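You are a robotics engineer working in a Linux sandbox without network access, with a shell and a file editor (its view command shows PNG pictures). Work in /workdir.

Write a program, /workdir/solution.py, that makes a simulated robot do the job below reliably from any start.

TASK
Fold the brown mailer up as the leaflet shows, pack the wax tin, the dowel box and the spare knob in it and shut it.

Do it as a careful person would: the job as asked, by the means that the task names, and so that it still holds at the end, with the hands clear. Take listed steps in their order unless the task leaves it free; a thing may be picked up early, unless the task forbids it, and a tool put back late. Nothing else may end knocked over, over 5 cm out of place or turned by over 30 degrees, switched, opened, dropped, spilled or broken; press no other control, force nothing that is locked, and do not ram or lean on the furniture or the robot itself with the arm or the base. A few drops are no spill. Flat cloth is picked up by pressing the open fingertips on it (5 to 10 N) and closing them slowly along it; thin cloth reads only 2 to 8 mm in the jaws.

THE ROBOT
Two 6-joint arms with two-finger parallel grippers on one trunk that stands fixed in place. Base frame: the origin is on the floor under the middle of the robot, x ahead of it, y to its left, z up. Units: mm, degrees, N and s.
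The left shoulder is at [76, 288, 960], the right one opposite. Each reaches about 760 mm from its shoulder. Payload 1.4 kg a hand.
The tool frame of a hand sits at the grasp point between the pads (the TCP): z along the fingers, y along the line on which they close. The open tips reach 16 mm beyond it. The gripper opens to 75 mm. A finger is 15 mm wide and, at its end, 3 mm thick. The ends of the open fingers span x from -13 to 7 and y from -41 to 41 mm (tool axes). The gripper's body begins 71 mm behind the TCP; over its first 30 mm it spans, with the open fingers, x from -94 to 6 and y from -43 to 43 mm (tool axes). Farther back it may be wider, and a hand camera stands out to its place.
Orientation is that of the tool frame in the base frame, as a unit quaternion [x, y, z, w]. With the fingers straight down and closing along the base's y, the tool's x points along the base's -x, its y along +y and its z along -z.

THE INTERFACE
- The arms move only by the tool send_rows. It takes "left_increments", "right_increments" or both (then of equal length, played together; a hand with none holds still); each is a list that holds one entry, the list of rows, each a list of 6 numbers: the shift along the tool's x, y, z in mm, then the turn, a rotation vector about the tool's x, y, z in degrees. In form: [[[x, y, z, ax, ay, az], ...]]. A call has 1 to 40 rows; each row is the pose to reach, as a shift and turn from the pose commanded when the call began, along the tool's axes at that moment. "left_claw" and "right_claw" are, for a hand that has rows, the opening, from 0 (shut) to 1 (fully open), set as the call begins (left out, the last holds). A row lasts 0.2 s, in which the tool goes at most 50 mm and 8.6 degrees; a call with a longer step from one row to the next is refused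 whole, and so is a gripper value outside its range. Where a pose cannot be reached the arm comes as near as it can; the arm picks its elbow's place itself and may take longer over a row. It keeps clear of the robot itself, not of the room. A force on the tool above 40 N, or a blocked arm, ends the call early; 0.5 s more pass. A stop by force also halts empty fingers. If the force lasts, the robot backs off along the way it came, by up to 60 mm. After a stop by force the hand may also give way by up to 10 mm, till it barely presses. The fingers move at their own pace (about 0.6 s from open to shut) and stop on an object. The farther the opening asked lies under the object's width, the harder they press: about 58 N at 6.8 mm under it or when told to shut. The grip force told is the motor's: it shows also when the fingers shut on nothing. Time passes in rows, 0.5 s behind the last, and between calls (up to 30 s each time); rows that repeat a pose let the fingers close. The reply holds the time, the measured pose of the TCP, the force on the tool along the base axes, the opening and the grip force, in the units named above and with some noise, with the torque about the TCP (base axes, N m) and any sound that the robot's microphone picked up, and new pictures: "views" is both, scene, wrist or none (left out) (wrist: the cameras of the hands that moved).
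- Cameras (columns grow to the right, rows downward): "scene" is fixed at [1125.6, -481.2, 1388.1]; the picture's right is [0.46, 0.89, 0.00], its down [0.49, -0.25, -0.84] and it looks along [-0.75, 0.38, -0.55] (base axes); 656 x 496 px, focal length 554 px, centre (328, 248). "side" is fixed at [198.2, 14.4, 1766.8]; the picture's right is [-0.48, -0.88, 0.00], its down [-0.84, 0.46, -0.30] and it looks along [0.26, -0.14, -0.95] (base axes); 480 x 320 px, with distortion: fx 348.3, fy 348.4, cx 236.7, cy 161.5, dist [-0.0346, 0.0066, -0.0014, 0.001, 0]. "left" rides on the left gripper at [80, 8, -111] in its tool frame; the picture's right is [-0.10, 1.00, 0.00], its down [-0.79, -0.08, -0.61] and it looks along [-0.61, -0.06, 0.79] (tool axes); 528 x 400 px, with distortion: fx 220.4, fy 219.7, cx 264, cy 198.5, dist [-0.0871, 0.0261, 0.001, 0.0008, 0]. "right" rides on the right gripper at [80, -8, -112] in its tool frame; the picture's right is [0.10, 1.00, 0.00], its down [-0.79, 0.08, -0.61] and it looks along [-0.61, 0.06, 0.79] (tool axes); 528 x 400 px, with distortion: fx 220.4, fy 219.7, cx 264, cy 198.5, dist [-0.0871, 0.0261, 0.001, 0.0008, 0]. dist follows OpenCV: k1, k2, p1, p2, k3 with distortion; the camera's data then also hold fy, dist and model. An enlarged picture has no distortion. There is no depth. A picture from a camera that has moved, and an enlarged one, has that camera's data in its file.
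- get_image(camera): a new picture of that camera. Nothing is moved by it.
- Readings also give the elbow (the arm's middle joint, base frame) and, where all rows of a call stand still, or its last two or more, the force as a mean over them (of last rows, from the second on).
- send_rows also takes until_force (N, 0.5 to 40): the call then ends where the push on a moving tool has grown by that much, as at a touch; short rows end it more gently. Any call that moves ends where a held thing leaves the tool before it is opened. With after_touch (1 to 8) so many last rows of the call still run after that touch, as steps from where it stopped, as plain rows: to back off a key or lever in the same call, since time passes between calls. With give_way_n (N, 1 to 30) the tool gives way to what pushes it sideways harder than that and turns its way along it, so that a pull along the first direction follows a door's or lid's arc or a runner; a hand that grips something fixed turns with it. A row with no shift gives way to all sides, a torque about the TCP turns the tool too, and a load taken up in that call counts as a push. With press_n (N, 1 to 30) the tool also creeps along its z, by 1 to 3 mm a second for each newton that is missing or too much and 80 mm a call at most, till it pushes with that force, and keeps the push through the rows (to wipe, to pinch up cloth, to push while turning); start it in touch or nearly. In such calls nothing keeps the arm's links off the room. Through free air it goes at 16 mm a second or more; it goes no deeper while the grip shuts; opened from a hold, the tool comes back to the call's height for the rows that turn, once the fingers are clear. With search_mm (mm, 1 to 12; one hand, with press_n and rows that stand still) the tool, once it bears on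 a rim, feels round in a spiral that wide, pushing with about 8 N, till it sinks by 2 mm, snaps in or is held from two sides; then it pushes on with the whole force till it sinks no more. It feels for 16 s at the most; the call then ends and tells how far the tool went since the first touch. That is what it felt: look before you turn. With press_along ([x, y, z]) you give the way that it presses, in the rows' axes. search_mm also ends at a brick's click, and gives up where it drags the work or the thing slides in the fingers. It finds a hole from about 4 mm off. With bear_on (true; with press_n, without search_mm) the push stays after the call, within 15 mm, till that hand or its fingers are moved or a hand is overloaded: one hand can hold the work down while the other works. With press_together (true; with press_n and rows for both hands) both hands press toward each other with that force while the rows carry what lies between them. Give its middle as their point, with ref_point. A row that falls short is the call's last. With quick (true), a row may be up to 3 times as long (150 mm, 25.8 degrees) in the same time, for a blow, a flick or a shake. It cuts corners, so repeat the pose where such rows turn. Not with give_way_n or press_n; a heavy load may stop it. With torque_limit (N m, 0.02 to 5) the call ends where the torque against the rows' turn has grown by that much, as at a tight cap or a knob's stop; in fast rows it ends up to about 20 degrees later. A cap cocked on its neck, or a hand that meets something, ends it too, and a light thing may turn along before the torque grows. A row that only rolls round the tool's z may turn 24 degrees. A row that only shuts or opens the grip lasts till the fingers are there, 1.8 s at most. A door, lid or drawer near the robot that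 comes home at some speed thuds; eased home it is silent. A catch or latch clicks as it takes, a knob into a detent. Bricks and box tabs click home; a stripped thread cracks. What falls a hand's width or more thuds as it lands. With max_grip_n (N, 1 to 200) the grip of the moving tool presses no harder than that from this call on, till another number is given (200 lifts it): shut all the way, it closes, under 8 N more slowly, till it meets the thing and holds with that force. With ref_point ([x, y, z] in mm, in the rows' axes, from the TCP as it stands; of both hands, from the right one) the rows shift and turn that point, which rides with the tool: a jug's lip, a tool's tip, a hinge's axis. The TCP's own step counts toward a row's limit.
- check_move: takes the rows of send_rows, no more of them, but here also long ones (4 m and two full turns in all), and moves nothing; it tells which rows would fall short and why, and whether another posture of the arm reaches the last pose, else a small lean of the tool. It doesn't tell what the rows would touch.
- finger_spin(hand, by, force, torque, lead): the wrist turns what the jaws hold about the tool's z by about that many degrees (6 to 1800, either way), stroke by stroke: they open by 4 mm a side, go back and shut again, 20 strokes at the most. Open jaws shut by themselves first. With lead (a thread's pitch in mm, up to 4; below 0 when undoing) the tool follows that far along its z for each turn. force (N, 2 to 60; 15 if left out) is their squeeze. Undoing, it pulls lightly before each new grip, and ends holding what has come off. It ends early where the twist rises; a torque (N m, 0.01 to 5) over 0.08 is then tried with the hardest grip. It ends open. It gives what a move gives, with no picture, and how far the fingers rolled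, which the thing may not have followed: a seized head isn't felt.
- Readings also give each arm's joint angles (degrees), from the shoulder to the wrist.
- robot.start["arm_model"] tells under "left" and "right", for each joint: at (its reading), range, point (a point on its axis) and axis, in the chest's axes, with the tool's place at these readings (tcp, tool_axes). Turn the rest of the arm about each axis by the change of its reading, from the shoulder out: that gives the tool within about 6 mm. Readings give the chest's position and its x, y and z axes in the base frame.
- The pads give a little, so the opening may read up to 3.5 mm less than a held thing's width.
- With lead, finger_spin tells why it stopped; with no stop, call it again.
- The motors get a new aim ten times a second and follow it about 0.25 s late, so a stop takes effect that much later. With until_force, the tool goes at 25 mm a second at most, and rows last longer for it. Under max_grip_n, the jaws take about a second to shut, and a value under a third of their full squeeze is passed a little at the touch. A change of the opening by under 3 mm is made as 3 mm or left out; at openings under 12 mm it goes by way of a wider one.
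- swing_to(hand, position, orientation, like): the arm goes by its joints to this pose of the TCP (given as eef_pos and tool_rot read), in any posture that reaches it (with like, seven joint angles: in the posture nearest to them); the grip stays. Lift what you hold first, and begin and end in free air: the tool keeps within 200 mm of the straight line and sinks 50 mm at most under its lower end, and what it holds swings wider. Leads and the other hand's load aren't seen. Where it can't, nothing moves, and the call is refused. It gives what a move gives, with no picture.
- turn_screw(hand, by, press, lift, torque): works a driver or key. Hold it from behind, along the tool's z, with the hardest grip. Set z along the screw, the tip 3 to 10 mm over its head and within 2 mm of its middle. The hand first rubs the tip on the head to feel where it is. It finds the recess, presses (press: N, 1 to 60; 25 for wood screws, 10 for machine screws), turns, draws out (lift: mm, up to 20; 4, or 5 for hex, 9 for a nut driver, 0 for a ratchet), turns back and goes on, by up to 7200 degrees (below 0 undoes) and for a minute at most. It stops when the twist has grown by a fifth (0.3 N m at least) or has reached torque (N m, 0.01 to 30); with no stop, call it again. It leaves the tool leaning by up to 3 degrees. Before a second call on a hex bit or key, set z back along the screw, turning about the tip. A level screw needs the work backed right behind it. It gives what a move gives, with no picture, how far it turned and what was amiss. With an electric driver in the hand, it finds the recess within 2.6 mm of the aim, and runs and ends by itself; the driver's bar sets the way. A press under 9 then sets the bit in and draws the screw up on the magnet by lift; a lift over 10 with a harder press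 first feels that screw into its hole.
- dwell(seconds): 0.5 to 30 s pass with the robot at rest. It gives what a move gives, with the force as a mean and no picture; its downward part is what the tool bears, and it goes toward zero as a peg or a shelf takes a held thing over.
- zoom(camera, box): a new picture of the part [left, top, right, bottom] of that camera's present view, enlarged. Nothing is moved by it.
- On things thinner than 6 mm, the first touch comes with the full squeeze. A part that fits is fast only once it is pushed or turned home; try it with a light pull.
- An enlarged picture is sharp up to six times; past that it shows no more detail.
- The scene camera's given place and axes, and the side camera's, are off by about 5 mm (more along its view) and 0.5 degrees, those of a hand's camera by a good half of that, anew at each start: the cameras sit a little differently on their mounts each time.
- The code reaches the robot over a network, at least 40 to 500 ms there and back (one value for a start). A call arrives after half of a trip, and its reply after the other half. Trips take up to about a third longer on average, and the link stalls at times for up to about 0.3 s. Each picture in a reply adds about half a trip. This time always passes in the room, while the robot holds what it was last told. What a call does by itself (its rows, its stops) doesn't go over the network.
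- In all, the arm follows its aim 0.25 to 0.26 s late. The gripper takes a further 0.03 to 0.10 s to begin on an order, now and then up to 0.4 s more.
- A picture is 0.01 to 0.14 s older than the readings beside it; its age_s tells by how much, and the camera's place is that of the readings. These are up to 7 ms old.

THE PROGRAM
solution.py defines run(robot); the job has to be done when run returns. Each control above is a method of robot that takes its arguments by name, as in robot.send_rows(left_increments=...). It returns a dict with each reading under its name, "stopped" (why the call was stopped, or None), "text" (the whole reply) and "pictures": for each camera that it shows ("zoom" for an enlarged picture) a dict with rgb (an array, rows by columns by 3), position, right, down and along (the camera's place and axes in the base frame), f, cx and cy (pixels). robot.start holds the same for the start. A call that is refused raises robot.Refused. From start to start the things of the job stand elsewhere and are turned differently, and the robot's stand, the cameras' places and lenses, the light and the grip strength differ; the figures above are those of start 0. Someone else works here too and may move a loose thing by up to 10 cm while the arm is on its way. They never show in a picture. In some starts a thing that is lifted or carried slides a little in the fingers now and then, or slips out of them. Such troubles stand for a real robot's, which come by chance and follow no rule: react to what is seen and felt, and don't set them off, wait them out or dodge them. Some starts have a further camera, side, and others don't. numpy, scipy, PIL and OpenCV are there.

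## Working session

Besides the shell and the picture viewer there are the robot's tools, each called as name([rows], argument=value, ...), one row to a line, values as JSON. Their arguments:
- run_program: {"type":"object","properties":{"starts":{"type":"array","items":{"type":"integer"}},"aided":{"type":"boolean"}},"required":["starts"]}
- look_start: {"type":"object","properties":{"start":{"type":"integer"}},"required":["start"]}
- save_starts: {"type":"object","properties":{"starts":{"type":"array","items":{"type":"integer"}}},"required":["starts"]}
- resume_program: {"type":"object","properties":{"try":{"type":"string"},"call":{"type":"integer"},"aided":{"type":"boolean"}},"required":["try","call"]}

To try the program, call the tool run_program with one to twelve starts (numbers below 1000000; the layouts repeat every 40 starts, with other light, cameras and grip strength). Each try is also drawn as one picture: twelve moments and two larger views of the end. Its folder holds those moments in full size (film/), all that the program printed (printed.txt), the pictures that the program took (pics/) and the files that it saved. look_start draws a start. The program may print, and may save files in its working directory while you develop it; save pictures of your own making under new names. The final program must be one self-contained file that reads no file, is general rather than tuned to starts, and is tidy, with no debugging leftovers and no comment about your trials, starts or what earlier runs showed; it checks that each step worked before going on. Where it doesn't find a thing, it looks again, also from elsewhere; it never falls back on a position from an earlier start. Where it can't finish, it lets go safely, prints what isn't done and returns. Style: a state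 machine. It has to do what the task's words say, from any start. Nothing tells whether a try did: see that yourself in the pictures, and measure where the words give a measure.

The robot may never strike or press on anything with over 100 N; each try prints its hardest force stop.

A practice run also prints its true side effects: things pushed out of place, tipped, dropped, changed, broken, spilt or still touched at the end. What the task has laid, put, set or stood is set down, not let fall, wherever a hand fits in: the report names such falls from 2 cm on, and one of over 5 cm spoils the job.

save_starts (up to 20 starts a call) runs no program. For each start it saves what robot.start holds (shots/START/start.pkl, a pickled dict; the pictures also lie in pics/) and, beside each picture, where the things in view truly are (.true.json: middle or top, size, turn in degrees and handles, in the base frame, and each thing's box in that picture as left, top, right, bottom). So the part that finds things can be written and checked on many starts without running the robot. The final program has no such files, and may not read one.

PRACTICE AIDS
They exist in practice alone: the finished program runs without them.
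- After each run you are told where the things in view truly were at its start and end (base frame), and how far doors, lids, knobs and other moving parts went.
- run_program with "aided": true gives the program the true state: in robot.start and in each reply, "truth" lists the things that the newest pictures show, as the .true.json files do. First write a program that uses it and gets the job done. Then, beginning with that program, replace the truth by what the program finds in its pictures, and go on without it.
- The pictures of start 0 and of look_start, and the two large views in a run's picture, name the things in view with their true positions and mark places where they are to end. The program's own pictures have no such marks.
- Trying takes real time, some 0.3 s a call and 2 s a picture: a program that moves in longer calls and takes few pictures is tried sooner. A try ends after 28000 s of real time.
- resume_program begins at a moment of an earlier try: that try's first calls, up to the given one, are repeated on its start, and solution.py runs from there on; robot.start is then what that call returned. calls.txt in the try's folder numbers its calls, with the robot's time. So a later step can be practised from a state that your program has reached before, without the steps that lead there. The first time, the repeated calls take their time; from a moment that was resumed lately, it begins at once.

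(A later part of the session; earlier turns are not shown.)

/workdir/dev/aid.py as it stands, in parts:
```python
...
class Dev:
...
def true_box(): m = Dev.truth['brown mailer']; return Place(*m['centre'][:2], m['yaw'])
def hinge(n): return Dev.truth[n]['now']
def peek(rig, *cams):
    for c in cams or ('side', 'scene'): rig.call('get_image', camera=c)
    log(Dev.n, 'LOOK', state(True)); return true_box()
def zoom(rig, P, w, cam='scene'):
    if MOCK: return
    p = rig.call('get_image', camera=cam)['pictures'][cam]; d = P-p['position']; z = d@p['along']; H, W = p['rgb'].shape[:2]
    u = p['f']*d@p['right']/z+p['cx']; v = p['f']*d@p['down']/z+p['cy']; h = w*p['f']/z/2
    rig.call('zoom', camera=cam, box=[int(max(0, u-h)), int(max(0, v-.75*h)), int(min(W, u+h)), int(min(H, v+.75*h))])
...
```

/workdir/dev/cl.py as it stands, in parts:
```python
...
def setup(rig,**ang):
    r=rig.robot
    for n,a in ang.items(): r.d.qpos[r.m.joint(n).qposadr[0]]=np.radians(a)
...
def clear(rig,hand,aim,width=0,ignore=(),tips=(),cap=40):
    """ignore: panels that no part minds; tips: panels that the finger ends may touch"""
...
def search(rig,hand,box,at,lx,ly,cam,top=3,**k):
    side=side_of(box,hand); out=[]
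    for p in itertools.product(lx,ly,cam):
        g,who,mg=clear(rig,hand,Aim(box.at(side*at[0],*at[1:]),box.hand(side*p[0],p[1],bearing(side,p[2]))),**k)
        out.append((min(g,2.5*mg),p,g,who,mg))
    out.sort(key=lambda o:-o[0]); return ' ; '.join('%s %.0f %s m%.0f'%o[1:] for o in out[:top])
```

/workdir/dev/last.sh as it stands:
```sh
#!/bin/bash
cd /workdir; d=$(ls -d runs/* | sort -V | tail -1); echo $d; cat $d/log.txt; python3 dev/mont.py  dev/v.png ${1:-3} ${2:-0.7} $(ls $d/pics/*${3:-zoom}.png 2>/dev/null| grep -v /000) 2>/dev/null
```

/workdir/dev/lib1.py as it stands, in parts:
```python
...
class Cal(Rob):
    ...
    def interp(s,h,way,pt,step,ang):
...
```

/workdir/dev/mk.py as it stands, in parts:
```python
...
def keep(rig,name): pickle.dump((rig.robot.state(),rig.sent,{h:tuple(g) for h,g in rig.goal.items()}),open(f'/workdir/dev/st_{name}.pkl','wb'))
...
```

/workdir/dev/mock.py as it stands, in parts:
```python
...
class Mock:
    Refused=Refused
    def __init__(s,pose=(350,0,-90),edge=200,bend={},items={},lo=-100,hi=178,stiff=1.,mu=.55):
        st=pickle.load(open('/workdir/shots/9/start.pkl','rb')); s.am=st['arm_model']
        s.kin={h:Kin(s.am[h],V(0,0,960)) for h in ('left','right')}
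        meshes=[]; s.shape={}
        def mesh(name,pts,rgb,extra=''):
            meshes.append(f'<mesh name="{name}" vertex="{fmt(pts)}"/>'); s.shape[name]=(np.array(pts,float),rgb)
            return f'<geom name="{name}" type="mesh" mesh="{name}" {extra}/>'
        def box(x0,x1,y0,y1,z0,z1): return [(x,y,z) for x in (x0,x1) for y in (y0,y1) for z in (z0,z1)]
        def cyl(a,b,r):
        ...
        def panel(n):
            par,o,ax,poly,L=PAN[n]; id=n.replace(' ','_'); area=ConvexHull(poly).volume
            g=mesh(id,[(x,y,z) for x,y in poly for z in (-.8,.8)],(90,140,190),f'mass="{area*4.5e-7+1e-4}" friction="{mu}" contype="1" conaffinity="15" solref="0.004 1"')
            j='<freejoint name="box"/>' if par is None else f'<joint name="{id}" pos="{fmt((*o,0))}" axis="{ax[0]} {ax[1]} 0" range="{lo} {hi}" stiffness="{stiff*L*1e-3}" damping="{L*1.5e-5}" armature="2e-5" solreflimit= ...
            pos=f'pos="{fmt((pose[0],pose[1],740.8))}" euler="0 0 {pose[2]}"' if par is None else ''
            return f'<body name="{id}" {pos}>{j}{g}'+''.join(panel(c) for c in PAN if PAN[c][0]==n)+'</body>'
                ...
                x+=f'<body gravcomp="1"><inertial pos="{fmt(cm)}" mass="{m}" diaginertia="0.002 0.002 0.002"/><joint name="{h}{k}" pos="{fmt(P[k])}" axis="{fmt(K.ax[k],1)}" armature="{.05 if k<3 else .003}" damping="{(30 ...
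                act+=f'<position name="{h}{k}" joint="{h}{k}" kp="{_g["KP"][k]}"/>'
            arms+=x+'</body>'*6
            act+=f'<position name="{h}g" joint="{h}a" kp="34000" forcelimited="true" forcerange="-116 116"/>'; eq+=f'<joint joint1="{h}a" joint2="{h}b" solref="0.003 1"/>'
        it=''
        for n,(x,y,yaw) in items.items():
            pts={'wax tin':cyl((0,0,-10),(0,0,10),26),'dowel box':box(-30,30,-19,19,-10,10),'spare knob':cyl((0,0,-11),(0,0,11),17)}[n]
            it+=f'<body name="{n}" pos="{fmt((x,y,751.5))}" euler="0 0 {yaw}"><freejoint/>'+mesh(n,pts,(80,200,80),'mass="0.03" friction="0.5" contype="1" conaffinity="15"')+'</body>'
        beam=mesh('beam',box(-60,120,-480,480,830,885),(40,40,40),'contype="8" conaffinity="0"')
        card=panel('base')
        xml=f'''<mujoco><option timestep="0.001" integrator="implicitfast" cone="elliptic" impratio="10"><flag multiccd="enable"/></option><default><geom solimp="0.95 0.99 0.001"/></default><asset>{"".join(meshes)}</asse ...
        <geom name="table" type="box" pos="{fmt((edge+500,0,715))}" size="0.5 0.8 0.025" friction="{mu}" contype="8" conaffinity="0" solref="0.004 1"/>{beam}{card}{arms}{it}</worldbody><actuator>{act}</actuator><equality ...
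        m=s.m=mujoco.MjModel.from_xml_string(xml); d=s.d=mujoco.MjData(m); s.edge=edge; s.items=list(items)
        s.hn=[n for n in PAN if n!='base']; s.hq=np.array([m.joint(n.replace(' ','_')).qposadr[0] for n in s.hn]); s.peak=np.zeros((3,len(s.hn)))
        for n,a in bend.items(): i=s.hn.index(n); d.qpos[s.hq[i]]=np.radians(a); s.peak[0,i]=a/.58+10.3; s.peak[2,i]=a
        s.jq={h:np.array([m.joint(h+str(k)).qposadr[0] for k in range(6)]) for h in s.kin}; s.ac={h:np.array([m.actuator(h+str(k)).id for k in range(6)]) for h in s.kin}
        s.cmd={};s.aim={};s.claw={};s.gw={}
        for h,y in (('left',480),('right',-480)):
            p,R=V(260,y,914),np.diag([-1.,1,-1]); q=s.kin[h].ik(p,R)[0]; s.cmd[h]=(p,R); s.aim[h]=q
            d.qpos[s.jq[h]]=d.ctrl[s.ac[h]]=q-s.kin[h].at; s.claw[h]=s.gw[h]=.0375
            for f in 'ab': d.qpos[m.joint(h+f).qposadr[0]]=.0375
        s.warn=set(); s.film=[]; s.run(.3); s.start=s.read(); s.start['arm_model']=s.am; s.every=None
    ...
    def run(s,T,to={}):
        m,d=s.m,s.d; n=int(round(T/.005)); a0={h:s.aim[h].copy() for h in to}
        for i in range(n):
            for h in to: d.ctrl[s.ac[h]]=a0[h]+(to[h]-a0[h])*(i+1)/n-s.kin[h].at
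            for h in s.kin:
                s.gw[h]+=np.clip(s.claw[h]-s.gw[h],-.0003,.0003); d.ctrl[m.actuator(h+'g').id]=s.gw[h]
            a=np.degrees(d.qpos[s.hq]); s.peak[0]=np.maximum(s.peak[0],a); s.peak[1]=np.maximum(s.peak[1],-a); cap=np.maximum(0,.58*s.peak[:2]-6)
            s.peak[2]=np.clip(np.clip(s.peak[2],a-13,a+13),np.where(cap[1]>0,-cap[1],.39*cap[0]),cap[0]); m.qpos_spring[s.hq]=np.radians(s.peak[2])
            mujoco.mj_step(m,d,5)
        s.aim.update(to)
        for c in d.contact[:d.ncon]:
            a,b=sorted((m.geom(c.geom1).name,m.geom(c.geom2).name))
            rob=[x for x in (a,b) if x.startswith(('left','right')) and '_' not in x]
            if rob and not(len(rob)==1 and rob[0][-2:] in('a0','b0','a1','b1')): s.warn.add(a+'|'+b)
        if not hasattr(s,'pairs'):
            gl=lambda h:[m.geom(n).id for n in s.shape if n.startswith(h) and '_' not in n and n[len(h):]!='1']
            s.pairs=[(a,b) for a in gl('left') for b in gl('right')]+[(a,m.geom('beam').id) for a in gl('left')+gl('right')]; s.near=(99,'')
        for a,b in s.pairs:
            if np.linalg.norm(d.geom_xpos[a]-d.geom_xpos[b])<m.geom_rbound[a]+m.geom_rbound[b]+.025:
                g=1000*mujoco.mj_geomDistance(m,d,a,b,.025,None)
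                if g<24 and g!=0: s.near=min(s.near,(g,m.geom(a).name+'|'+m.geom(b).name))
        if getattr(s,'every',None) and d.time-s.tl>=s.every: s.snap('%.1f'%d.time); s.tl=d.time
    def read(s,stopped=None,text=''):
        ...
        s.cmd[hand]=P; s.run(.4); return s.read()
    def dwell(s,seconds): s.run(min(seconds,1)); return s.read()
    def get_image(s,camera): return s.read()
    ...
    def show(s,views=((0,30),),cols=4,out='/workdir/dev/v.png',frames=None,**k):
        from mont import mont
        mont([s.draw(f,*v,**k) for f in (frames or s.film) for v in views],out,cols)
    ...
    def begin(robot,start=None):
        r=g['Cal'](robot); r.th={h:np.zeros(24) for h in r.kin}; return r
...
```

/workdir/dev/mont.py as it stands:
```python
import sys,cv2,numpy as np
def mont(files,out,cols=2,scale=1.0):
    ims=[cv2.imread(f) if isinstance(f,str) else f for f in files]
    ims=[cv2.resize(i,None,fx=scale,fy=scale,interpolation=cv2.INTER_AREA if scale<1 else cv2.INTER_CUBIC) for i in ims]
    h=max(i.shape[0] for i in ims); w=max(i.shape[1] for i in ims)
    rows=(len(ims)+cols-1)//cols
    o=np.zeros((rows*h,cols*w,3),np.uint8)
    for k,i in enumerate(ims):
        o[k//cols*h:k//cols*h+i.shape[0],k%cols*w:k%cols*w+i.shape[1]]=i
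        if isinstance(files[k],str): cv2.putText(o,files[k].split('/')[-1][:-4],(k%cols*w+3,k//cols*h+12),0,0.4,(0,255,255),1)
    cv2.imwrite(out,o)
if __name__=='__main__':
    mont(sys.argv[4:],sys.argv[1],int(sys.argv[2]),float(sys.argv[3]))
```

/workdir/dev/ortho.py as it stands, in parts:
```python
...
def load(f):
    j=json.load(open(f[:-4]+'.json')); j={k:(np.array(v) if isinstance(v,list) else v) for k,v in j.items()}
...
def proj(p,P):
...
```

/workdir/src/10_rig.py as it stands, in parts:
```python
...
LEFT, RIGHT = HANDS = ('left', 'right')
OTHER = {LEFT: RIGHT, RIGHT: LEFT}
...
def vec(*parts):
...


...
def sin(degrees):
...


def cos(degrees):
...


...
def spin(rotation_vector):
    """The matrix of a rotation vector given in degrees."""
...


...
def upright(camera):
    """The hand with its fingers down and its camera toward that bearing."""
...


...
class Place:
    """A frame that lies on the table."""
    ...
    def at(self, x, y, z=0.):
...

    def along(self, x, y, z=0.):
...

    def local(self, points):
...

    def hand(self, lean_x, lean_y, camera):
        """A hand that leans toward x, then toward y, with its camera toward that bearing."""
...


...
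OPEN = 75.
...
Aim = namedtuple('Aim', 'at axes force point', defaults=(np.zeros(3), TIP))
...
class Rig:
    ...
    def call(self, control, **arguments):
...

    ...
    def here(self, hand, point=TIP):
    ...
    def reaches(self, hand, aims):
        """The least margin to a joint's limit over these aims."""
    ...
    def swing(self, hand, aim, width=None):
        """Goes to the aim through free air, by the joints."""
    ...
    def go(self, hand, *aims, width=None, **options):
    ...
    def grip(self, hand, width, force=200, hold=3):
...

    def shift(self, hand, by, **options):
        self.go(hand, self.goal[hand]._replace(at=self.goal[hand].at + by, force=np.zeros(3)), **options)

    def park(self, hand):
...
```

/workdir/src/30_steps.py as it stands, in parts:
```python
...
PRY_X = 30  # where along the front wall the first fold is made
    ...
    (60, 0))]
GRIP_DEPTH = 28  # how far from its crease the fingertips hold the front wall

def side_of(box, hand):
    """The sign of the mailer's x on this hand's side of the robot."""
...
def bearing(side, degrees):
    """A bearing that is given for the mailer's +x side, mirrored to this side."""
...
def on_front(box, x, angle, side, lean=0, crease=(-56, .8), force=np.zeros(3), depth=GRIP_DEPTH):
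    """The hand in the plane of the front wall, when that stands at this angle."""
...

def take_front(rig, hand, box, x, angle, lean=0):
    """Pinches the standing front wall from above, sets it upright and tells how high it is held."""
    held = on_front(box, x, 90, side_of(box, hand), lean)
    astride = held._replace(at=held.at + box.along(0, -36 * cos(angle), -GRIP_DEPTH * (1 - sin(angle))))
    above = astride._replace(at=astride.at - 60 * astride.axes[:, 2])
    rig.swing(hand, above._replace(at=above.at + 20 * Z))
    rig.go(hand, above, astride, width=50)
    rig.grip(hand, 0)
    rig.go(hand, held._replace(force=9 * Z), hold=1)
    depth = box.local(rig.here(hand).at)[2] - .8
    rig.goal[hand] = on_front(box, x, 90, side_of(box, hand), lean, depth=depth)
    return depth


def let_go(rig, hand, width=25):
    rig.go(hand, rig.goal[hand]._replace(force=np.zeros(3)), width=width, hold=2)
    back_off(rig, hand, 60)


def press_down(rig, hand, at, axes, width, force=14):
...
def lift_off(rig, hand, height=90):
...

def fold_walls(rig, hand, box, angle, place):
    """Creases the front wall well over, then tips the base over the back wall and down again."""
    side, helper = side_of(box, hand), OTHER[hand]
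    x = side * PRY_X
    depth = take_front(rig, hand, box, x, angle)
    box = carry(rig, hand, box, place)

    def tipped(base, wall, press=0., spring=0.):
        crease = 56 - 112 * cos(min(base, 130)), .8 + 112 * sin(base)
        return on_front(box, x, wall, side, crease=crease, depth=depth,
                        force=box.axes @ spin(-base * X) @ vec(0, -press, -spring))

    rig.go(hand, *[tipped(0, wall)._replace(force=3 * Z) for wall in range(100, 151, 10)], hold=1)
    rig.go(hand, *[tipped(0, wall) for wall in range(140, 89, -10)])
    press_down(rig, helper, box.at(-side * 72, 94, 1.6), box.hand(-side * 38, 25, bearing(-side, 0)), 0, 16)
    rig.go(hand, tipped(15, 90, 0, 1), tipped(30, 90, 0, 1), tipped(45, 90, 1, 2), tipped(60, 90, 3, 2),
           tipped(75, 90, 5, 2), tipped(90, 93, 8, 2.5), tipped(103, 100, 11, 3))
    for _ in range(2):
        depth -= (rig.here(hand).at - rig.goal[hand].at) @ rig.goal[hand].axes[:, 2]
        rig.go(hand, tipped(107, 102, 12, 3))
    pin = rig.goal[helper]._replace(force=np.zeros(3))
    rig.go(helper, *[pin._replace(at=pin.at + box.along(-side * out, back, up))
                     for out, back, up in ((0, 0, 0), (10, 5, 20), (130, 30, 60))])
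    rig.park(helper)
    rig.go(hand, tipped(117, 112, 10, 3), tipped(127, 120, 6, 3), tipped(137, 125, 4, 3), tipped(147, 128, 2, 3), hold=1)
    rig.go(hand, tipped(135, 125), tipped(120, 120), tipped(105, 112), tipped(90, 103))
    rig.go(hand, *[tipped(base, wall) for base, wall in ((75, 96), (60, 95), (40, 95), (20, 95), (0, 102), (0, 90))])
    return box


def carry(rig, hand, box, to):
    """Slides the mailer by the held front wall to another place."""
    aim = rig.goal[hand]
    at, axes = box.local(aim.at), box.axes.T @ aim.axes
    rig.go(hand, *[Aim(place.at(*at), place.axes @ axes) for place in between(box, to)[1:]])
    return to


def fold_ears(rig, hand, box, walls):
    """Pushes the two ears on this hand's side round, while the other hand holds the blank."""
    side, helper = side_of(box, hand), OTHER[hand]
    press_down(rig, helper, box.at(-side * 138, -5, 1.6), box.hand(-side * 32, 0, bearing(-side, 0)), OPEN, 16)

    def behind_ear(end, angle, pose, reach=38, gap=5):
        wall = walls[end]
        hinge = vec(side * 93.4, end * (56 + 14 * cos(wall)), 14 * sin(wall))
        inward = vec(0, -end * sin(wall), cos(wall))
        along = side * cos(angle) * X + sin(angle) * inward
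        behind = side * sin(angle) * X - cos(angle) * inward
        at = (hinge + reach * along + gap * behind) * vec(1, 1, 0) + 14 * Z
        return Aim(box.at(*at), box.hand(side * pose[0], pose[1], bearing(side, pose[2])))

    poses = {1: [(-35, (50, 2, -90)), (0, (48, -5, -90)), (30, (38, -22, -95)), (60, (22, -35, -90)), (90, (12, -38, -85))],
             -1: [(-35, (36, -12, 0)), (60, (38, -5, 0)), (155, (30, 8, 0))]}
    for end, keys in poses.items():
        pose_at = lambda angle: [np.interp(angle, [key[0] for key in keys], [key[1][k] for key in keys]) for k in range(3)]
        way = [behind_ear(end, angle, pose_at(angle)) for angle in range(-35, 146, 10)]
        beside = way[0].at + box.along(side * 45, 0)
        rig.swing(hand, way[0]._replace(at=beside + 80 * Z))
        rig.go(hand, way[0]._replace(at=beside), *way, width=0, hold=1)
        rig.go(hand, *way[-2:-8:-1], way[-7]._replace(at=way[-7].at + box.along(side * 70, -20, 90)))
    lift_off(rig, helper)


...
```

resume_program(try="038_start9", call=150, aided=true)

```text
start 9: the program ran to its end; ended at 645 s after 97 calls; force stops 0; side effects: none; picture: runs/040_start9/film.png
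truly, at the start (base frame, mm): brown mailer middle [321.0, 111.0, 741.0], turned -61.0 degrees; wax tin middle [451.0, 451.0, 750.0], turned 166.0 degrees; brown mailer inside top [325.0, 113.0, 742.0], turned -61.0 degrees; dowel box middle [268.0, -310.0, 750.0], turned -151.0 degrees; spare knob middle [451.0, -114.0, 751.0], turned 59.0 degrees; brown mailer left back ear middle [336.0, 254.0, 741.0], turned to 0.0 degrees (shut 90.0, open 0.0); brown mailer back wall middle [394.0, 151.0, 741.0], turned to -0.0 degrees (shut 90.0, open 0.0); brown mailer left outer wall middle [263.0, 219.0, 741.0], turned to -0.0 degrees (shut 90.0, open 0.0); brown mailer left wall top middle [249.0, 245.0, 741.0], turned to 0.0 degrees (shut 90.0, open 0.0); brown mailer left lid wing middle [416.0, 285.0, 741.0], turned to 0.0 degrees (shut 90.0, open 0.0); brown mailer right front ear middle [306.0, -31.0, 741.0], turned to -0.0 degrees (shut 90.0, open 0.0); brown mailer left inner wall middle [235.0, 270.0, 741.0], turned to 0.0 degrees (shut 90.0, open 0.0); brown mailer lid middle [466.0, 190.0, 741.0], turned to -0.0 degrees (shut 90.0, open 0.0); brown mailer right inner wall middle [408.0, -48.0, 741.0], turned to 0.0 degrees (shut 90.0, open 0.0); brown mailer left front ear middle [193.0, 176.0, 741.0], turned to -0.0 degrees (shut 90.0, open 0.0); brown mailer right wall top middle [394.0, -23.0, 741.0], turned to 0.0 degrees (shut 90.0, open 0.0)
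truly, at the end (base frame, mm): brown mailer middle [364.0, 39.0, 741.0], turned 91.0 degrees; wax tin middle [451.0, 451.0, 750.0], turned 166.0 degrees; brown mailer inside top [360.0, 39.0, 742.0], turned 91.0 degrees; dowel box middle [268.0, -310.0, 750.0], turned -151.0 degrees; spare knob middle [476.0, -108.0, 751.0], turned 73.0 degrees; brown mailer left front ear middle [434.0, -77.0, 764.0], turned to -0.5 degrees (shut 90.0, open 0.0); brown mailer left outer wall middle [367.0, -84.0, 741.0], turned to 0.6 degrees (shut 90.0, open 0.0); brown mailer front wall middle [431.0, 41.0, 765.0], turned to 65.2 degrees (shut 90.0, open 0.0); brown mailer left wall top middle [368.0, -113.0, 742.0], turned to -0.0 degrees (shut 90.0, open 0.0); brown mailer left inner wall middle [368.0, -142.0, 742.0], turned to 0.0 degrees (shut 90.0, open 0.0); brown mailer left back ear middle [285.0, -81.0, 741.0], turned to 0.8 degrees (shut 90.0, open 0.0); brown mailer back wall middle [281.0, 37.0, 741.0], turned to -0.0 degrees (shut 90.0, open 0.0); brown mailer right front ear middle [420.0, 156.0, 768.0], turned to 22.7 degrees (shut 90.0, open 0.0); brown mailer right outer wall middle [362.0, 162.0, 741.0], turned to 0.0 degrees (shut 90.0, open 0.0); brown mailer left lid wing middle [200.0, -72.0, 741.0], turned to 0.7 degrees (shut 90.0, open 0.0); mailer leaflet middle [669.0, 38.0, 873.0], turned -106.0 degrees
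truly, parts that move: brown mailer left back ear turns from 90 (shut) to 0 (open) degrees: 0 at the start, 0 to 0.8 on the way, 0.8 at the end; brown mailer back wall turns from 90 (shut) to 0 (open) degrees: -0 at the start, -0.1 to 0.5 on the way, -0 at the end; brown mailer left outer wall turns from 90 (shut) to 0 (open) degrees: -0 at the start, -0 to 0.8 on the way, 0.6 at the end; brown mailer left wall top turns from 90 (shut) to 0 (open) degrees: 0 at the start, 0 to 0 on the way, -0 at the end; brown mailer left lid wing turns from 90 (shut) to 0 (open) degrees: 0 at the start, 0 to 0.8 on the way, 0.7 at the end; brown mailer right front ear turns from 90 (shut) to 0 (open) degrees: -0 at the start, -19.3 to 145.7 on the way, 22.7 at the end; brown mailer left inner wall turns from 90 (shut) to 0 (open) degrees: 0 at the start, 0 to 0.1 on the way, 0 at the end; brown mailer lid turns from 90 (shut) to 0 (open) degrees: -0 at the start, -0 to 0.1 on the way, 0.1 at the end
```

```bash
cd /workdir; sh dev/last.sh 1 1
```

```text
runs/040_start9
to 100 30 got 99.5 rest 58.4
to 100 30 got 99.2 rest 58.4
to 100 30 got 98.9 rest 58.4
to 100 60 got 99.2 rest 58.4
to 120 30 got 118.8 rest 70.4
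to 145 0 got 144.7 rest 77.7
to 145 30 got 145.7 rest 87.1
to 145 30 got 145.6 rest 87.1
to -20 30 got -19.3 rest 2.5
to 90 0 got 89.9 rest 23.1
611.1
244 LOOK 364,39,741,91 rfe=23 fw=65
247 LOOK 364,39,741,91 rfe=23 fw=65
```

```bash
cd /workdir
for d in runs/03[5-9]* runs/040*; do echo $d $(stat -c %y $d/film.png | cut -c12-19) $(ls -tr $d/pics | head -1 | xargs -I{} stat -c %y $d/pics/{} | cut -c12-19) $(tail -1 $d/calls.txt); done; cat dev/ortho.py; python3 - <<'E'
import cv2
a=cv2.imread('/workdir/shots/9/pics/000_scene.png'); b=cv2.imread('/workdir/shots/9/pics/000_side.png')
import numpy as np
z=cv2.imread(sorted(__import__('glob').glob('/workdir/runs/039_start9/pics/*zoom.png'))[0])
o=np.zeros((496,656+480+656,3),np.uint8); o[:,:656]=a; o[:320,656:1136]=b; o[:z.shape[0],1136:1136+z.shape[1]]=z[:496,:656]
cv2.imwrite('/workdir/dev/v.png',np.clip((o/255.)**.7*255,0,255).astype(np.uint8))
E
```

```text
runs/035_start9 00:00:00 00:00:00 28 35.1 s send_rows
runs/036_start9 00:00:00 00:00:00 134 179.1 s get_image
runs/037_start9 00:00:00 00:00:00 197 252.2 s zoom
runs/038_start9 00:00:00 00:00:00 281 435.4 s get_image
runs/039_start9 00:00:00 00:00:00 214 274.5 s send_rows
runs/040_start9 00:00:00 00:00:00 247 644.4 s get_image
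import json,numpy as np,cv2
def load(f):
    j=json.load(open(f[:-4]+'.json')); j={k:(np.array(v) if isinstance(v,list) else v) for k,v in j.items()}
    j['rgb']=cv2.imread(f)[:,:,::-1].copy(); return j
def proj(p,P):
    d=P-p['position']; z=d@p['along']; x=d@p['right']/z; y=d@p['down']/z
    if 'dist' in p:
        k1,k2,p1,p2,k3=p['dist']; r=x*x+y*y; g=1+k1*r+k2*r*r
        x,y=x*g+2*p1*x*y+p2*(r+2*x*x),y*g+p1*(r+2*y*y)+2*p2*x*y
    return np.stack([p['f']*x+p['cx'],p.get('fy',p['f'])*y+p['cy']],-1)
def ortho(p,x0,x1,y0,y1,res,z=740):
    X,Y=np.meshgrid(np.arange(x1,x0,-res),np.arange(y1,y0,-res),indexing='ij')
    uv=proj(p,np.stack([X,Y,0*X+z],-1)).astype(np.float32)
    return cv2.remap(p['rgb'],uv[...,0],uv[...,1],cv2.INTER_LINEAR)
if __name__=='__main__':
    from mont import mont
    ims=[]
    for s in range(40):
        o=ortho(load(f'shots/{s}/pics/000_side.png'),0,900,-650,650,4)[:,:,::-1].copy()
        o=cv2.convertScaleAbs(o,alpha=110/np.median(o))
        for x in (200,400,600,800): cv2.line(o,(0,(900-x)//4),(8,(900-x)//4),(0,255,255))
        cv2.putText(o,str(s),(5,15),0,.5,(0,255,255))
        ims.append(o)
    mont(ims[:20],'dev/v.png',5); mont(ims[20:],'dev/v2.png',5)
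```

View /workdir/dev/v.png

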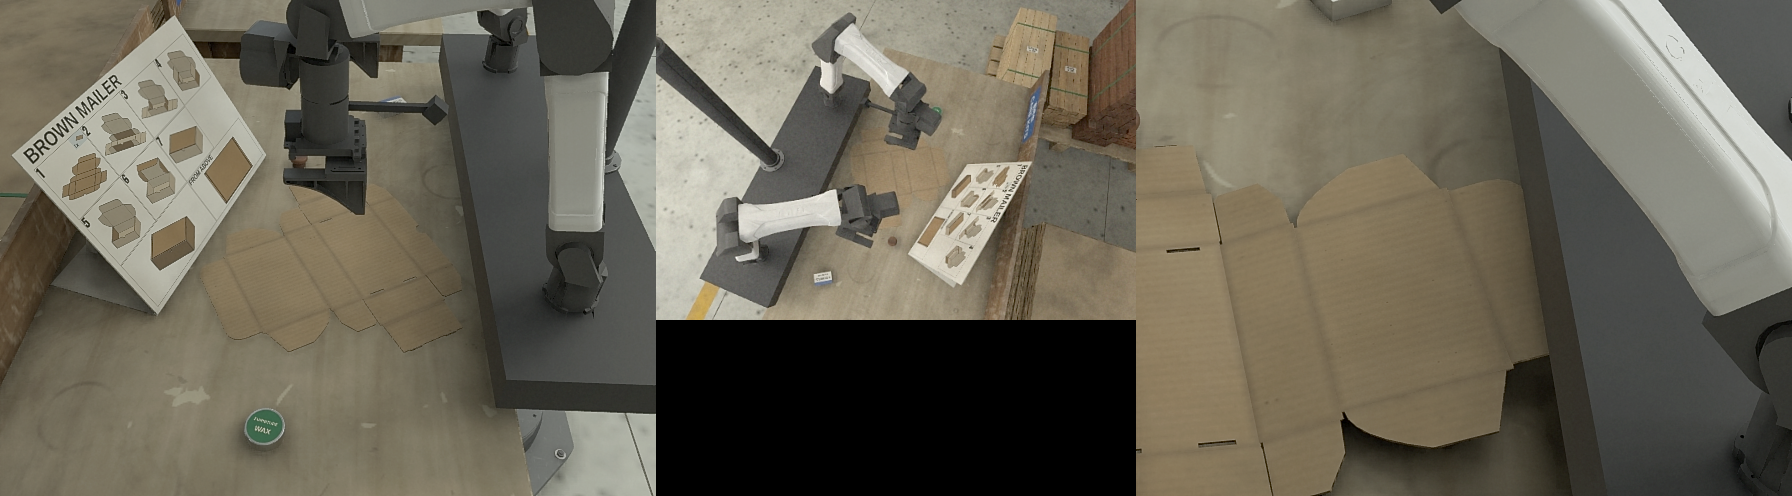

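```bash
cd /workdir/dev; python3 - <<'E'
from ortho import *
from scipy.optimize import least_squares
a=load('../shots/9/pics/000_scene.png'); b=load('../shots/9/pics/000_side.png'); c=load('../shots/0/pics/000_scene.png')
def tri(*obs): r=least_squares(lambda P:np.concatenate([proj(p,P)-uv for p,uv in obs]),[100,300,800.]); print(r.x.round(),r.fun.round(1))
tri((a,(505,379)),(b,(213,81)),(c,(484,142)))
tri((a,(495,407)),(c,(481,168)))
tri((a,(439,34)),(b,(120,298)),(c,(113,225)))
tri((c,(123,257)),(b,(116,305)))
E
```

```text
[168. 436. 863.] [ 1.3 -0.8  4.  -0.9  0.1  1.9]
[169. 436. 800.] [-0.2  0.1 -0.3 -0.3]
[ 169. -424.  858.] [ 3.  -3.5 -3.6  6.6  7.   3.8]
[ 148. -434.  786.] [-2.3 -0.3  2.2 -2.7]
```

```bash
cd /workdir
python3 - <<'E'
s=open('dev/mock.py').read()
s=s.replace("box(-60,120,-480,480,830,885)","box(-80,166,-435,435,800,861)").replace("stiff=1.,","stiff=.7,").replace("area*4.5e-7","area*8e-7")
s=s.replace('damping="{L*1.5e-5}"','damping="{L*1.5e-5}" frictionloss="{stiff*L*1e-3*.145}" solreffriction="0.002 1" solimpfriction="0.999 0.9999 0.001"')
s=s.replace("s.peak[0,i]=a/.58+10.3; s.peak[2,i]=a","s.peak[0,i]=(a-8.3)/.55+24; s.peak[2,i]=a-8.3")
a=s.index("s.peak[0]=np.maximum(s.peak[0],a)"); b=s.index("m.qpos_spring[s.hq]")
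s=s[:a]+"s.peak[0]=np.maximum(s.peak[0],a); s.peak[1]+=(1-s.peak[1])*.001*(a>s.peak[0]-4)*(a>30); E=np.maximum(24,(.45-.07*s.peak[1])*s.peak[0]+13.2-1.6*s.peak[1])\n            s.peak[2]=np.clip(s.peak[2],a-E,a+27+.2*np.abs(s.peak[2])); "+s[b:]
s=s.replace("s.run(min(seconds,1))","s.run(min(seconds,8))")
open('dev/mock.py','w').write(s)
s=open('src/30_steps.py').read()
a=s.index('def fold_walls'); b=s.index('def carry')
s=s[:a]+'''def fold_back(rig, hand, box, depth):
    """Tips the base, by the held front wall, over the back wall and down again."""
    side, helper = side_of(box, hand), OTHER[hand]

    def tipped(base, wall, press=0., spring=0., away=0.):
        crease = 56 - away - 112 * cos(min(base, 130)), .8 + 112 * sin(base)
        return on_front(box, side * PRY_X, wall, side, crease=crease, depth=depth,
                        force=box.axes @ spin(-base * X) @ vec(0, -press, -spring))

    press_down(rig, helper, box.at(-side * 72, 94, 1.6), box.hand(-side * 38, 25, bearing(-side, 0)), 0, 14)
    rig.go(hand, tipped(15, 90, 0, 1), tipped(30, 90, 0, 1), tipped(45, 90, 1, 2), tipped(60, 90, 3, 2),
           tipped(75, 90, 5, 2), tipped(90, 93, 8, 2), tipped(103, 100, 10, 2))
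    for _ in range(2):
        depth -= (rig.here(hand).at - rig.goal[hand].at) @ rig.goal[hand].axes[:, 2]
        rig.go(hand, tipped(107, 102, 11, 2))
    pin = rig.goal[helper]._replace(force=np.zeros(3))
    rig.go(helper, *[pin._replace(at=pin.at + box.along(-side * out, back, up))
                     for out, back, up in ((0, 0, 0), (10, 5, 20), (130, 30, 60), (250, 30, 120))])
    rig.go(hand, tipped(117, 112, 10, 2), tipped(127, 120, 6, 2), tipped(138, 125, 4, 2), tipped(150, 128, 2, 2))
    rig.dwell(SETTING)
    rig.go(hand, *[tipped(base, wall, away=away) for base, wall, away in (
        (135, 125, 0), (120, 120, 10), (105, 112, 25), (90, 105, 45), (70, 105, 45), (50, 105, 45), (35, 105, 30),
        (18, 105, 12), (0, 110, 0), (0, 90, 0))])


'''+s[b:]
s=s.replace("GRIP_DEPTH = 28","SETTING = 8  # seconds for which a crease is held, to take its set\nGRIP_DEPTH = 28")
s=s.replace('''def fold_ears(rig, hand, box, walls):
    """Pushes the two ears on this hand's side round, while the other hand holds the blank."""
    side, helper = side_of(box, hand), OTHER[hand]
    press_down(rig, helper, box.at(-side * 138, -5, 1.6), box.hand(-side * 32, 0, bearing(-side, 0)), OPEN, 16)
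''','''def pin_side(rig, hand, box):
    """Holds the flat side panel on this hand's side down."""
    side = side_of(box, hand)
    press_down(rig, hand, box.at(side * 168, -3, 1.6), box.hand(side * 22, 0, bearing(side, 0)), OPEN, 18)


def crease_front(rig, hand, box, angle):
    """Pushes the front wall well over, so that it springs back to upright."""
    side = side_of(box, hand)

    def outside(wall, gap=4, reach=42):
        return Aim(box.at(0, -56 - reach * cos(wall) - gap * sin(wall), reach * sin(wall) - gap * cos(wall)),
                   box.hand(side * 18, np.interp(wall, (50, 110), (-28, -5)), bearing(side, 0)))

    way = [outside(wall) for wall in np.linspace(angle, 152, 12)]
    before = way[0]._replace(at=way[0].at + box.along(0, -32))
    rig.swing(hand, before._replace(at=before.at + 70 * Z), 0)
    rig.go(hand, before, *way[:-1], way[-1]._replace(force=box.along(0, -2, 3)))
    rig.dwell(SETTING)
    rig.go(hand, outside(130), outside(110), outside(90), outside(75), outside(75)._replace(at=outside(75).at + 70 * Z))


def raise_lid(rig, hand, box, angle):
    """Draws the lid forward by its far edge, so that the back wall settles upright."""
    side = side_of(box, hand)
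    behind = lambda lid: Aim(box.at(side * 30, 58 + 192 * cos(lid), 192 * sin(lid)),
                             box.hand(side * 10, -10, bearing(side, 0)))
    first = behind(angle - 12)
    rig.swing(hand, first._replace(at=box.at(side * 30, 100, 250)), 0)
    rig.go(hand, first._replace(at=first.at + 55 * Z), *[behind(lid) for lid in np.linspace(angle - 12, 108, 5)])
    rig.go(hand, behind(90), behind(80), behind(80)._replace(at=behind(80).at + 55 * Z))


def fold_ears(rig, hand, box, walls):
    """Pushes the two ears on this hand's side round."""
    side = side_of(box, hand)
''')
s=s.replace("""-20, 90)))
    lift_off(rig, helper)
""","""-20, 90)))
""")
open('src/30_steps.py','w').write(s)
s=open('src/10_rig.py').read()
s=s.replace("""    def shift(self""","""    def dwell(self, seconds):
        self.call('dwell', seconds=seconds)

    def shift(self""")
open('src/10_rig.py','w').write(s)
E
cd dev; cat > m1.py <<'E'
from mk import *
robot=Mock((400,110,100),edge=160,bend={'front wall':65}); rig=begin(robot); box=true_box()
try:
    depth=take_front(rig,LEFT,box,30,65); box=carry(rig,LEFT,box,Place(420,110,100))
    fold_back(rig,LEFT,box,depth); peek(rig); rig.park(RIGHT)
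    box=carry(rig,LEFT,box,Place(345,30,-125)); let_go(rig,LEFT,50); rig.park(LEFT); box=peek(rig)
    take_front(rig,RIGHT,box,45,hinge('front wall')); box=carry(rig,RIGHT,box,Place(385,0,-90)); let_go(rig,RIGHT,50); box=peek(rig)
    pin_side(rig,RIGHT,box); crease_front(rig,LEFT,box,hinge('front wall')); raise_lid(rig,LEFT,box,hinge('back wall')); peek(rig); keep(rig,'walls')
finally: robot.show(((60,20),),4,frames=robot.film[-8:])
E
time python3 m1.py 2>&1 | tail -n +6
```

```text
6 fold_back.press_down r w0 e[0 0 0] F[-1 -2  1] 420,109,741,99
7 fold_back.press_down r w-0 e[2 2 4] F[-5 -7 26] 421,110,741,99
8 fold_back.go l w1 e[ 2  1 -2] F[1 1 5] 353,99,795,100 fw=-2 bw=103
9 fold_back.go l w1 e[1 1 0] F[0 0 9] 349,98,794,100 fw=-5 bw=107
10 fold_back.go l w1 e[ 1  1 -1] F[-1  0 10] 349,98,794,100
11 fold_back.go r w0 e[0 0 0] F[-2  2  0] 349,98,794,100
   text  near 22 leftbody|beam
12 fold_back.go l w1 e[1 0 3] F[-3  0  8] 340,96,771,100 fw=-19 bw=147
14 fold_back.go l w1 e[ 0 -1  1] F[-2  1  1] 419,109,742,99 fw=88 bw=72 lid=-4
16 LOOK 419,109,742,99 fw=88 bw=72 lid=-4
18 carry.go l w1 e[ 3 -2  0] F[0 1 0] 347,26,742,-125 bw=74
19 <module>.let_go l w50 e[0 0 0] F[0 0 0] 357,19,740,-125 fw=44
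20 <module>.let_go l w50 e[0 0 0] F[ 0  0 -1] 357,19,740,-125
23 LOOK 357,19,740,-125 fw=43 bw=76 lid=-2
24 <module>.take_front r w0 e[0 0 0] F[-1 -3  0] 357,19,740,-125
25 <module>.take_front r w50 e[0 0 0] F[0 0 1] 357,19,740,-125
26 <module>.take_front r w2 e[ 17 -13  13] F[ 3  0 22] 358,19,740,-124 fw=79
27 <module>.take_front r w1 e[ 1 -2  2] F[ 0  1 12] 358,19,740,-124 fw=90 bw=77
28 carry.go r w1 e[3 0 0] F[2 2 0] 388,0,741,-90 bw=75
29 <module>.let_go r w50 e[0 0 0] F[0 0 0] 405,0,740,-89 fw=43
30 <module>.let_go r w50 e[0 0 0] F[ 0  0 -1] 405,0,740,-89
32 LOOK 405,0,740,-89 fw=43 bw=76 lid=-2
33 pin_side.press_down r w75 e[0 0 0] F[2 1 0] 405,0,740,-89
34 pin_side.press_down r w75 e[0 0 2] F[-1  0 23] 405,0,740,-89
   text  near 21 leftbody|beam
36 crease_fro.go l w-0 e[-14   2  -1] F[-7  1  6] 407,0,740,-90 fw=137 rwt=-2 riw=2
38 crease_fro.go l w0 e[0 0 0] F[ 0  0 -1] 412,0,740,-91 fw=79
Traceback (most recent call last):
  File "/workdir/dev/m1.py", line 8, in <module>
    pin_side(rig,RIGHT,box); crease_front(rig,LEFT,box,hinge('front wall')); raise_lid(rig,LEFT,box,hinge('back wall')); peek(rig); keep(rig,'walls')
                                                                             ~~~~~~~~~^^^^^^^^^^^^^^^^^^^^^^^^^^^^^^^^^
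  File "all", line 506, in raise_lid
  File "all", line 221, in swing
  File "all", line 160, in command
mk.Trouble: a hand cannot reach [ 502.   33. 1006.]
real	0m16.072s
user	0m16.073s
sys	0m0.100s
```

```bash
cd /workdir; python3 - <<'E'
s=open('src/30_steps.py').read()
a=s.index('def raise_lid'); b=s.index('def fold_ears')
s=s[:a]+'''def raise_lid(rig, hand, box, angle):
    """Pushes the lid forward by its wing, so that the back wall settles upright."""
    side = side_of(box, hand)
    behind = lambda lid, x=104: Aim(box.at(side * x, 60 + 128 * cos(lid), 128 * sin(lid)),
                                    box.hand(side * 50, 0, bearing(side, -90)))
    rig.swing(hand, behind(angle - 14, 190), 0)
    rig.go(hand, *[behind(lid) for lid in np.linspace(angle - 14, 108, 5)])
    rig.go(hand, behind(90), behind(75), behind(75, 190))


'''+s[b:]
s=s.replace("""    way = [outside(wall) for wall in np.linspace(angle, 152, 12)]
""","""    way = [outside(wall)._replace(force=np.interp(wall, (80, 150), (0, 5)) * box.along(0, -1, .8))
           for wall in np.linspace(angle, 150, 10)]
""").replace("rig.go(hand, before, *way[:-1], way[-1]._replace(force=box.along(0, -2, 3)))","rig.go(hand, before, *way)")
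a=s.index('def take_front'); b=s.index('def let_go')
s=s[:a]+'''def take_front(rig, hand, box, x, angle, lean=0):
    """Pinches the front wall from above, sets it upright and tells how high it is held."""
    side = side_of(box, hand)
    for slant in (angle, (angle + 90) / 2, 90):
        astride = on_front(box, x, angle, side, lean, depth=GRIP_DEPTH + 2)
        astride = astride._replace(axes=on_front(box, x, slant, side, lean).axes)
        above = astride._replace(at=astride.at - 65 * astride.axes[:, 2])
        if rig.reaches(hand, [above, astride]) > 6 and (above.at - 180 * above.axes[:, 2])[0] > 190:
            break
    rig.swing(hand, above._replace(at=above.at + 15 * Z), 55)
    rig.go(hand, above, astride)
    rig.grip(hand, 0)
    rig.go(hand, on_front(box, x, 90, side, lean), on_front(box, x, 90, side, lean, force=8 * Z), hold=1)
    depth = box.local(rig.here(hand).at)[2] - .8
    rig.goal[hand] = on_front(box, x, 90, side, lean, depth=depth)
    return depth


'''+s[b:]
open('src/30_steps.py','w').write(s)
E
cd dev; cat > m1.py <<'E'
from mk import *
robot=Mock((400,110,100),edge=160,bend={'front wall':65}); rig=begin(robot); box=true_box(); Dev.quiet=True
try:
    depth=take_front(rig,LEFT,box,30,65); box=carry(rig,LEFT,box,Place(420,110,100))
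    fold_back(rig,LEFT,box,depth); peek(rig); rig.park(RIGHT); Dev.quiet=False
    box=carry(rig,LEFT,box,Place(365,170,-105)); let_go(rig,LEFT,50); rig.park(LEFT); box=peek(rig)
    take_front(rig,LEFT,box,-30,hinge('front wall')); box=carry(rig,LEFT,box,Place(370,0,-90)); let_go(rig,LEFT,50); box=peek(rig)
    pin_side(rig,RIGHT,box); crease_front(rig,LEFT,box,hinge('front wall')); raise_lid(rig,LEFT,box,hinge('back wall')); box=peek(rig); keep(rig,'walls')
    Dev.quiet=True
    fold_ears(rig,LEFT,box,{-1:hinge('front wall'),1:hinge('back wall')}); lift_off(rig,RIGHT); box=peek(rig); pin_side(rig,LEFT,box)
    fold_ears(rig,RIGHT,box,{-1:hinge('front wall'),1:hinge('back wall')}); lift_off(rig,LEFT); box=peek(rig); keep(rig,'ears')
finally: robot.show(((60,20),),4,frames=robot.film[-8:])
E
time python3 m1.py 2>&1 | tail -n +2
```

```text
   text  touch left_outer_wall|rightbody
   text  near 16 leftbody|beam
16 LOOK 420,109,743,99 fw=88 bw=71 lid=-4
18 carry.go l w1 e[ 4 -2  0] F[0 0 0] 368,166,743,-105 bw=73
19 <module>.let_go l w50 e[0 0 0] F[0 0 0] 379,164,740,-105 fw=42
20 <module>.let_go l w50 e[0 0 0] F[ 0  0 -1] 379,164,740,-105
23 LOOK 379,164,740,-105 fw=42 bw=75 lid=-3
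24 <module>.take_front l w55 e[0 0 0] F[0 2 2] 379,164,740,-105
25 <module>.take_front l w55 e[0 0 0] F[-2  0  2] 379,164,740,-105
26 <module>.take_front l w1 e[12 -4  7] F[ 1 -1  5] 383,162,740,-105 fw=63
27 <module>.take_front l w1 e[ 4 -1  1] F[-1  0 10] 383,162,740,-105 fw=89 bw=76
28 carry.go l w1 e[1 4 1] F[-1  3  1] 372,4,741,-89 bw=74
29 <module>.let_go l w50 e[0 0 0] F[0 0 0] 390,2,740,-89 fw=42
30 <module>.let_go l w50 e[0 0 0] F[ 0  0 -1] 390,2,740,-89
32 LOOK 390,2,740,-89 fw=42 bw=75 lid=-2
33 pin_side.press_down r w75 e[0 0 0] F[-2 -1  0] 390,2,740,-89
34 pin_side.press_down r w75 e[0 0 2] F[-1  0 23] 390,2,740,-89
   text  near 15 leftrail|beam
36 crease_fro.go l w-0 e[-2  1  0] F[-7  1  5] 393,2,740,-90 fw=146 rfe=-8 lfe=-8
38 crease_fro.go l w0 e[0 0 0] F[ 0  0 -1] 399,2,740,-92 fw=85 rwt=-2 riw=2
   text  touch right_lid_wing|rightbody
40 raise_lid.go l w-0 e[ 7  1 -2] F[ 5  1 -1] 397,2,741,-91 bw=104 lid=6 rlw=-39 llw=23
   text  touch right_lid_wing|rightbody
41 raise_lid.go l w0 e[0 0 0] F[-4 -2  0] 397,2,740,-91 bw=84 rlw=-18 llw=8
43 LOOK 397,2,740,-91 fw=85 bw=84 lid=6 rfe=-8 rlw=-18 riw=2 lfe=-8 llw=8
   text  touch left_lid_wing|leftbody left_lid_wing|leftrail
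52 LOOK 397,1,740,-91 fw=78 bw=75 lid=-3 rfe=-7 rlw=-17 rwt=-2 riw=2 lfe=77 lbe=75 llw=65
63 LOOK 398,2,740,-91 fw=78 bw=77 lid=-3 rfe=77 rbe=77 rlw=-16 rwt=-2 riw=2 lfe=76 lbe=74 llw=65 liw=2
real	0m26.007s
user	0m26.063s
sys	0m0.047s
```

```bash
cd /workdir/dev; cat > t9.py <<'E'
from cl import *
rig=load('walls',edge=160); box=peek(rig); lift_off(rig,RIGHT); rig.park(RIGHT); box=peek(rig)
for a in (-25,-10,5,20,35,50,65,90,120,145):
    setup(rig,left_back_ear=a,back_wall=84,lid=2,left_lid_wing=5); w=84; z=14
    at=vec(93.4,56+z*cos(w),0)+42*(cos(a)*X-sin(a)*Y)+6*(sin(a)*X+cos(a)*Y)+z*Z
    print(a,at.round(),search(rig,LEFT,box,at,range(10,70,10),range(-50,11,10),range(-135,31,15),top=4,cap=26,tips=('left_back_ear','left_outer_wall','left_wall_top','left_inner_wall','base')))
    print('     ',[(p,'%.0f %s m%.0f'%clear(rig,LEFT,Aim(box.at(-at[0],*at[1:]),box.hand(-p[0],p[1],bearing(-1,p[2]))),tips=('left_back_ear','left_outer_wall','base'))) for p in ((58,0,-90),(55,-15,-105),(45,-30,-120),(30,-40,-105))])
E
time python3 t9.py | cut -c1-250
```

```text
2 LOOK 397,2,740,-91 fw=85 bw=84 lid=6 rfe=-8 rlw=-18 riw=2 lfe=-8 llw=8
3 <module>.lift_off r w75 e[0 0 0] F[ 0  0 -1] 397,2,740,-91
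6 LOOK 397,2,740,-91 fw=85 bw=84 lid=6 rfe=-7 rlw=-18 riw=2 lfe=-7 llw=8
-25 [129.  81.  14.] (20, 10, -90) 26  m19 ; (30, -10, -135) 26  m59 ; (30, 0, -120) 26  m45 ; (30, 10, -105) 26  m25
      [((58, 0, -90), '19 rail|table m30'), ((55, -15, -105), '22 rail|table m33'), ((45, -30, -120), '24 a0|left_wall_top m44'), ((30, -40, -105), '0 cam|left_inner_wall m51')]
-10 [134.  71.  14.] (30, 0, -135) 26  m48 ; (30, 10, -105) 26  m28 ; (40, -30, -135) 26  m49 ; (40, -30, -120) 26  m50
      [((58, 0, -90), '19 a0|left_wall_top m30'), ((55, -15, -105), '18 a0|left_wall_top m33'), ((45, -30, -120), '18 a0|left_wall_top m44'), ((30, -40, -105), '0 rail|left_lid_wing m48')]
5 [136.  60.  14.] (30, -40, -135) 26  m44 ; (30, -40, -120) 26  m45 ; (30, 0, -135) 26  m51 ; (40, -30, -135) 26  m49
      [((58, 0, -90), '14 a0|left_wall_top m30'), ((55, -15, -105), '15 a0|left_wall_top m33'), ((45, -30, -120), '16 a0|left_wall_top m44'), ((30, -40, -105), '15 a0|left_wall_top m45')]
20 [135.  49.  14.] (20, -40, -135) 26  m39 ; (30, -40, -135) 26  m41 ; (30, -40, -120) 26  m42 ; (30, -40, -15) 26  m34
      [((58, 0, -90), '15 a0|left_wall_top m30'), ((55, -15, -105), '15 a0|left_wall_top m33'), ((45, -30, -120), '15 a0|left_wall_top m44'), ((30, -40, -105), '0 a0|left_inner_wall m42')]
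35 [131.  38.  14.] (10, -50, -135) 26  m29 ; (10, -40, -135) 26  m37 ; (20, -40, -135) 26  m37 ; (30, -40, -135) 26  m39
      [((58, 0, -90), '16 a0|left_wall_top m30'), ((55, -15, -105), '16 a0|left_wall_top m33'), ((45, -30, -120), '17 a0|left_wall_top m44'), ((30, -40, -105), '18 a0|left_wall_top m40')]
50 [125.  29.  14.] (10, -40, -135) 26  m35 ; (20, -40, -135) 26  m35 ; (30, -40, -135) 26  m37 ; (30, -40, -120) 26  m37
      [((58, 0, -90), '0 b1|left_wall_top m30'), ((55, -15, -105), '0 a0|left_wall_top m33'), ((45, -30, -120), '0 a0|left_inner_wall m45'), ((30, -40, -105), '20 rail|left_lid_wing m38')]
65 [117.  22.  14.] (20, -40, -135) 26  m34 ; (30, -40, -135) 26  m35 ; (30, -40, -120) 26  m36 ; (30, -30, -135) 26  m43
      [((58, 0, -90), '17 rail|left_inner_wall m30'), ((55, -15, -105), '20 rail|left_inner_wall m34'), ((45, -30, -120), '0 a1|left_wall_top m45'), ((30, -40, -105), '21 body|left_lid_wing m36')]
90 [99. 15. 14.] (10, -40, -105) 26  m38 ; (10, -40, -90) 26  m40 ; (40, -30, -135) 26  m44 ; (20, -40, -90) 26 body|left_lid_wing m37
      [((58, 0, -90), '14 rail|left_lid_wing m30'), ((55, -15, -105), '17 rail|left_lid_wing m35'), ((45, -30, -120), '0 b0|left_wall_top m46'), ((30, -40, -105), '22 body|left_lid_wing m35')]
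120 [78. 18. 14.] (10, -40, -105) 24 body|left_front_ear m42 ; (30, -20, -15) 24 rail|lid m50 ; (10, -40, -90) 23 body|left_lid_wing m43 ; (20, -20, -15) 22 rail|lid m55
      [((58, 0, -90), '-5 rail|left_lid_wing m31'), ((55, -15, -105), '-3 rail|left_lid_wing m36'), ((45, -30, -120), '-1 rail|left_lid_wing m47'), ((30, -40, -105), '16 body|left_lid_wing m38')]
145 [62. 28. 14.] (20, -20, 15) 23 rail|front_wall m45 ; (10, -20, 0) 22 rail|lid m63 ; (10, -20, 15) 21 rail|front_wall m49 ; (10, -40, -105) 18 body|lid m46
      [((58, 0, -90), '-18 rail|left_lid_wing m31'), ((55, -15, -105), '-17 rail|left_lid_wing m37'), ((45, -30, -120), '-18 rail|left_lid_wing m50'), ((30, -40, -105), '0 a1|left_lid_wing m41')]
real	0m14.495s
user	0m14.581s
sys	0m0.055s
```

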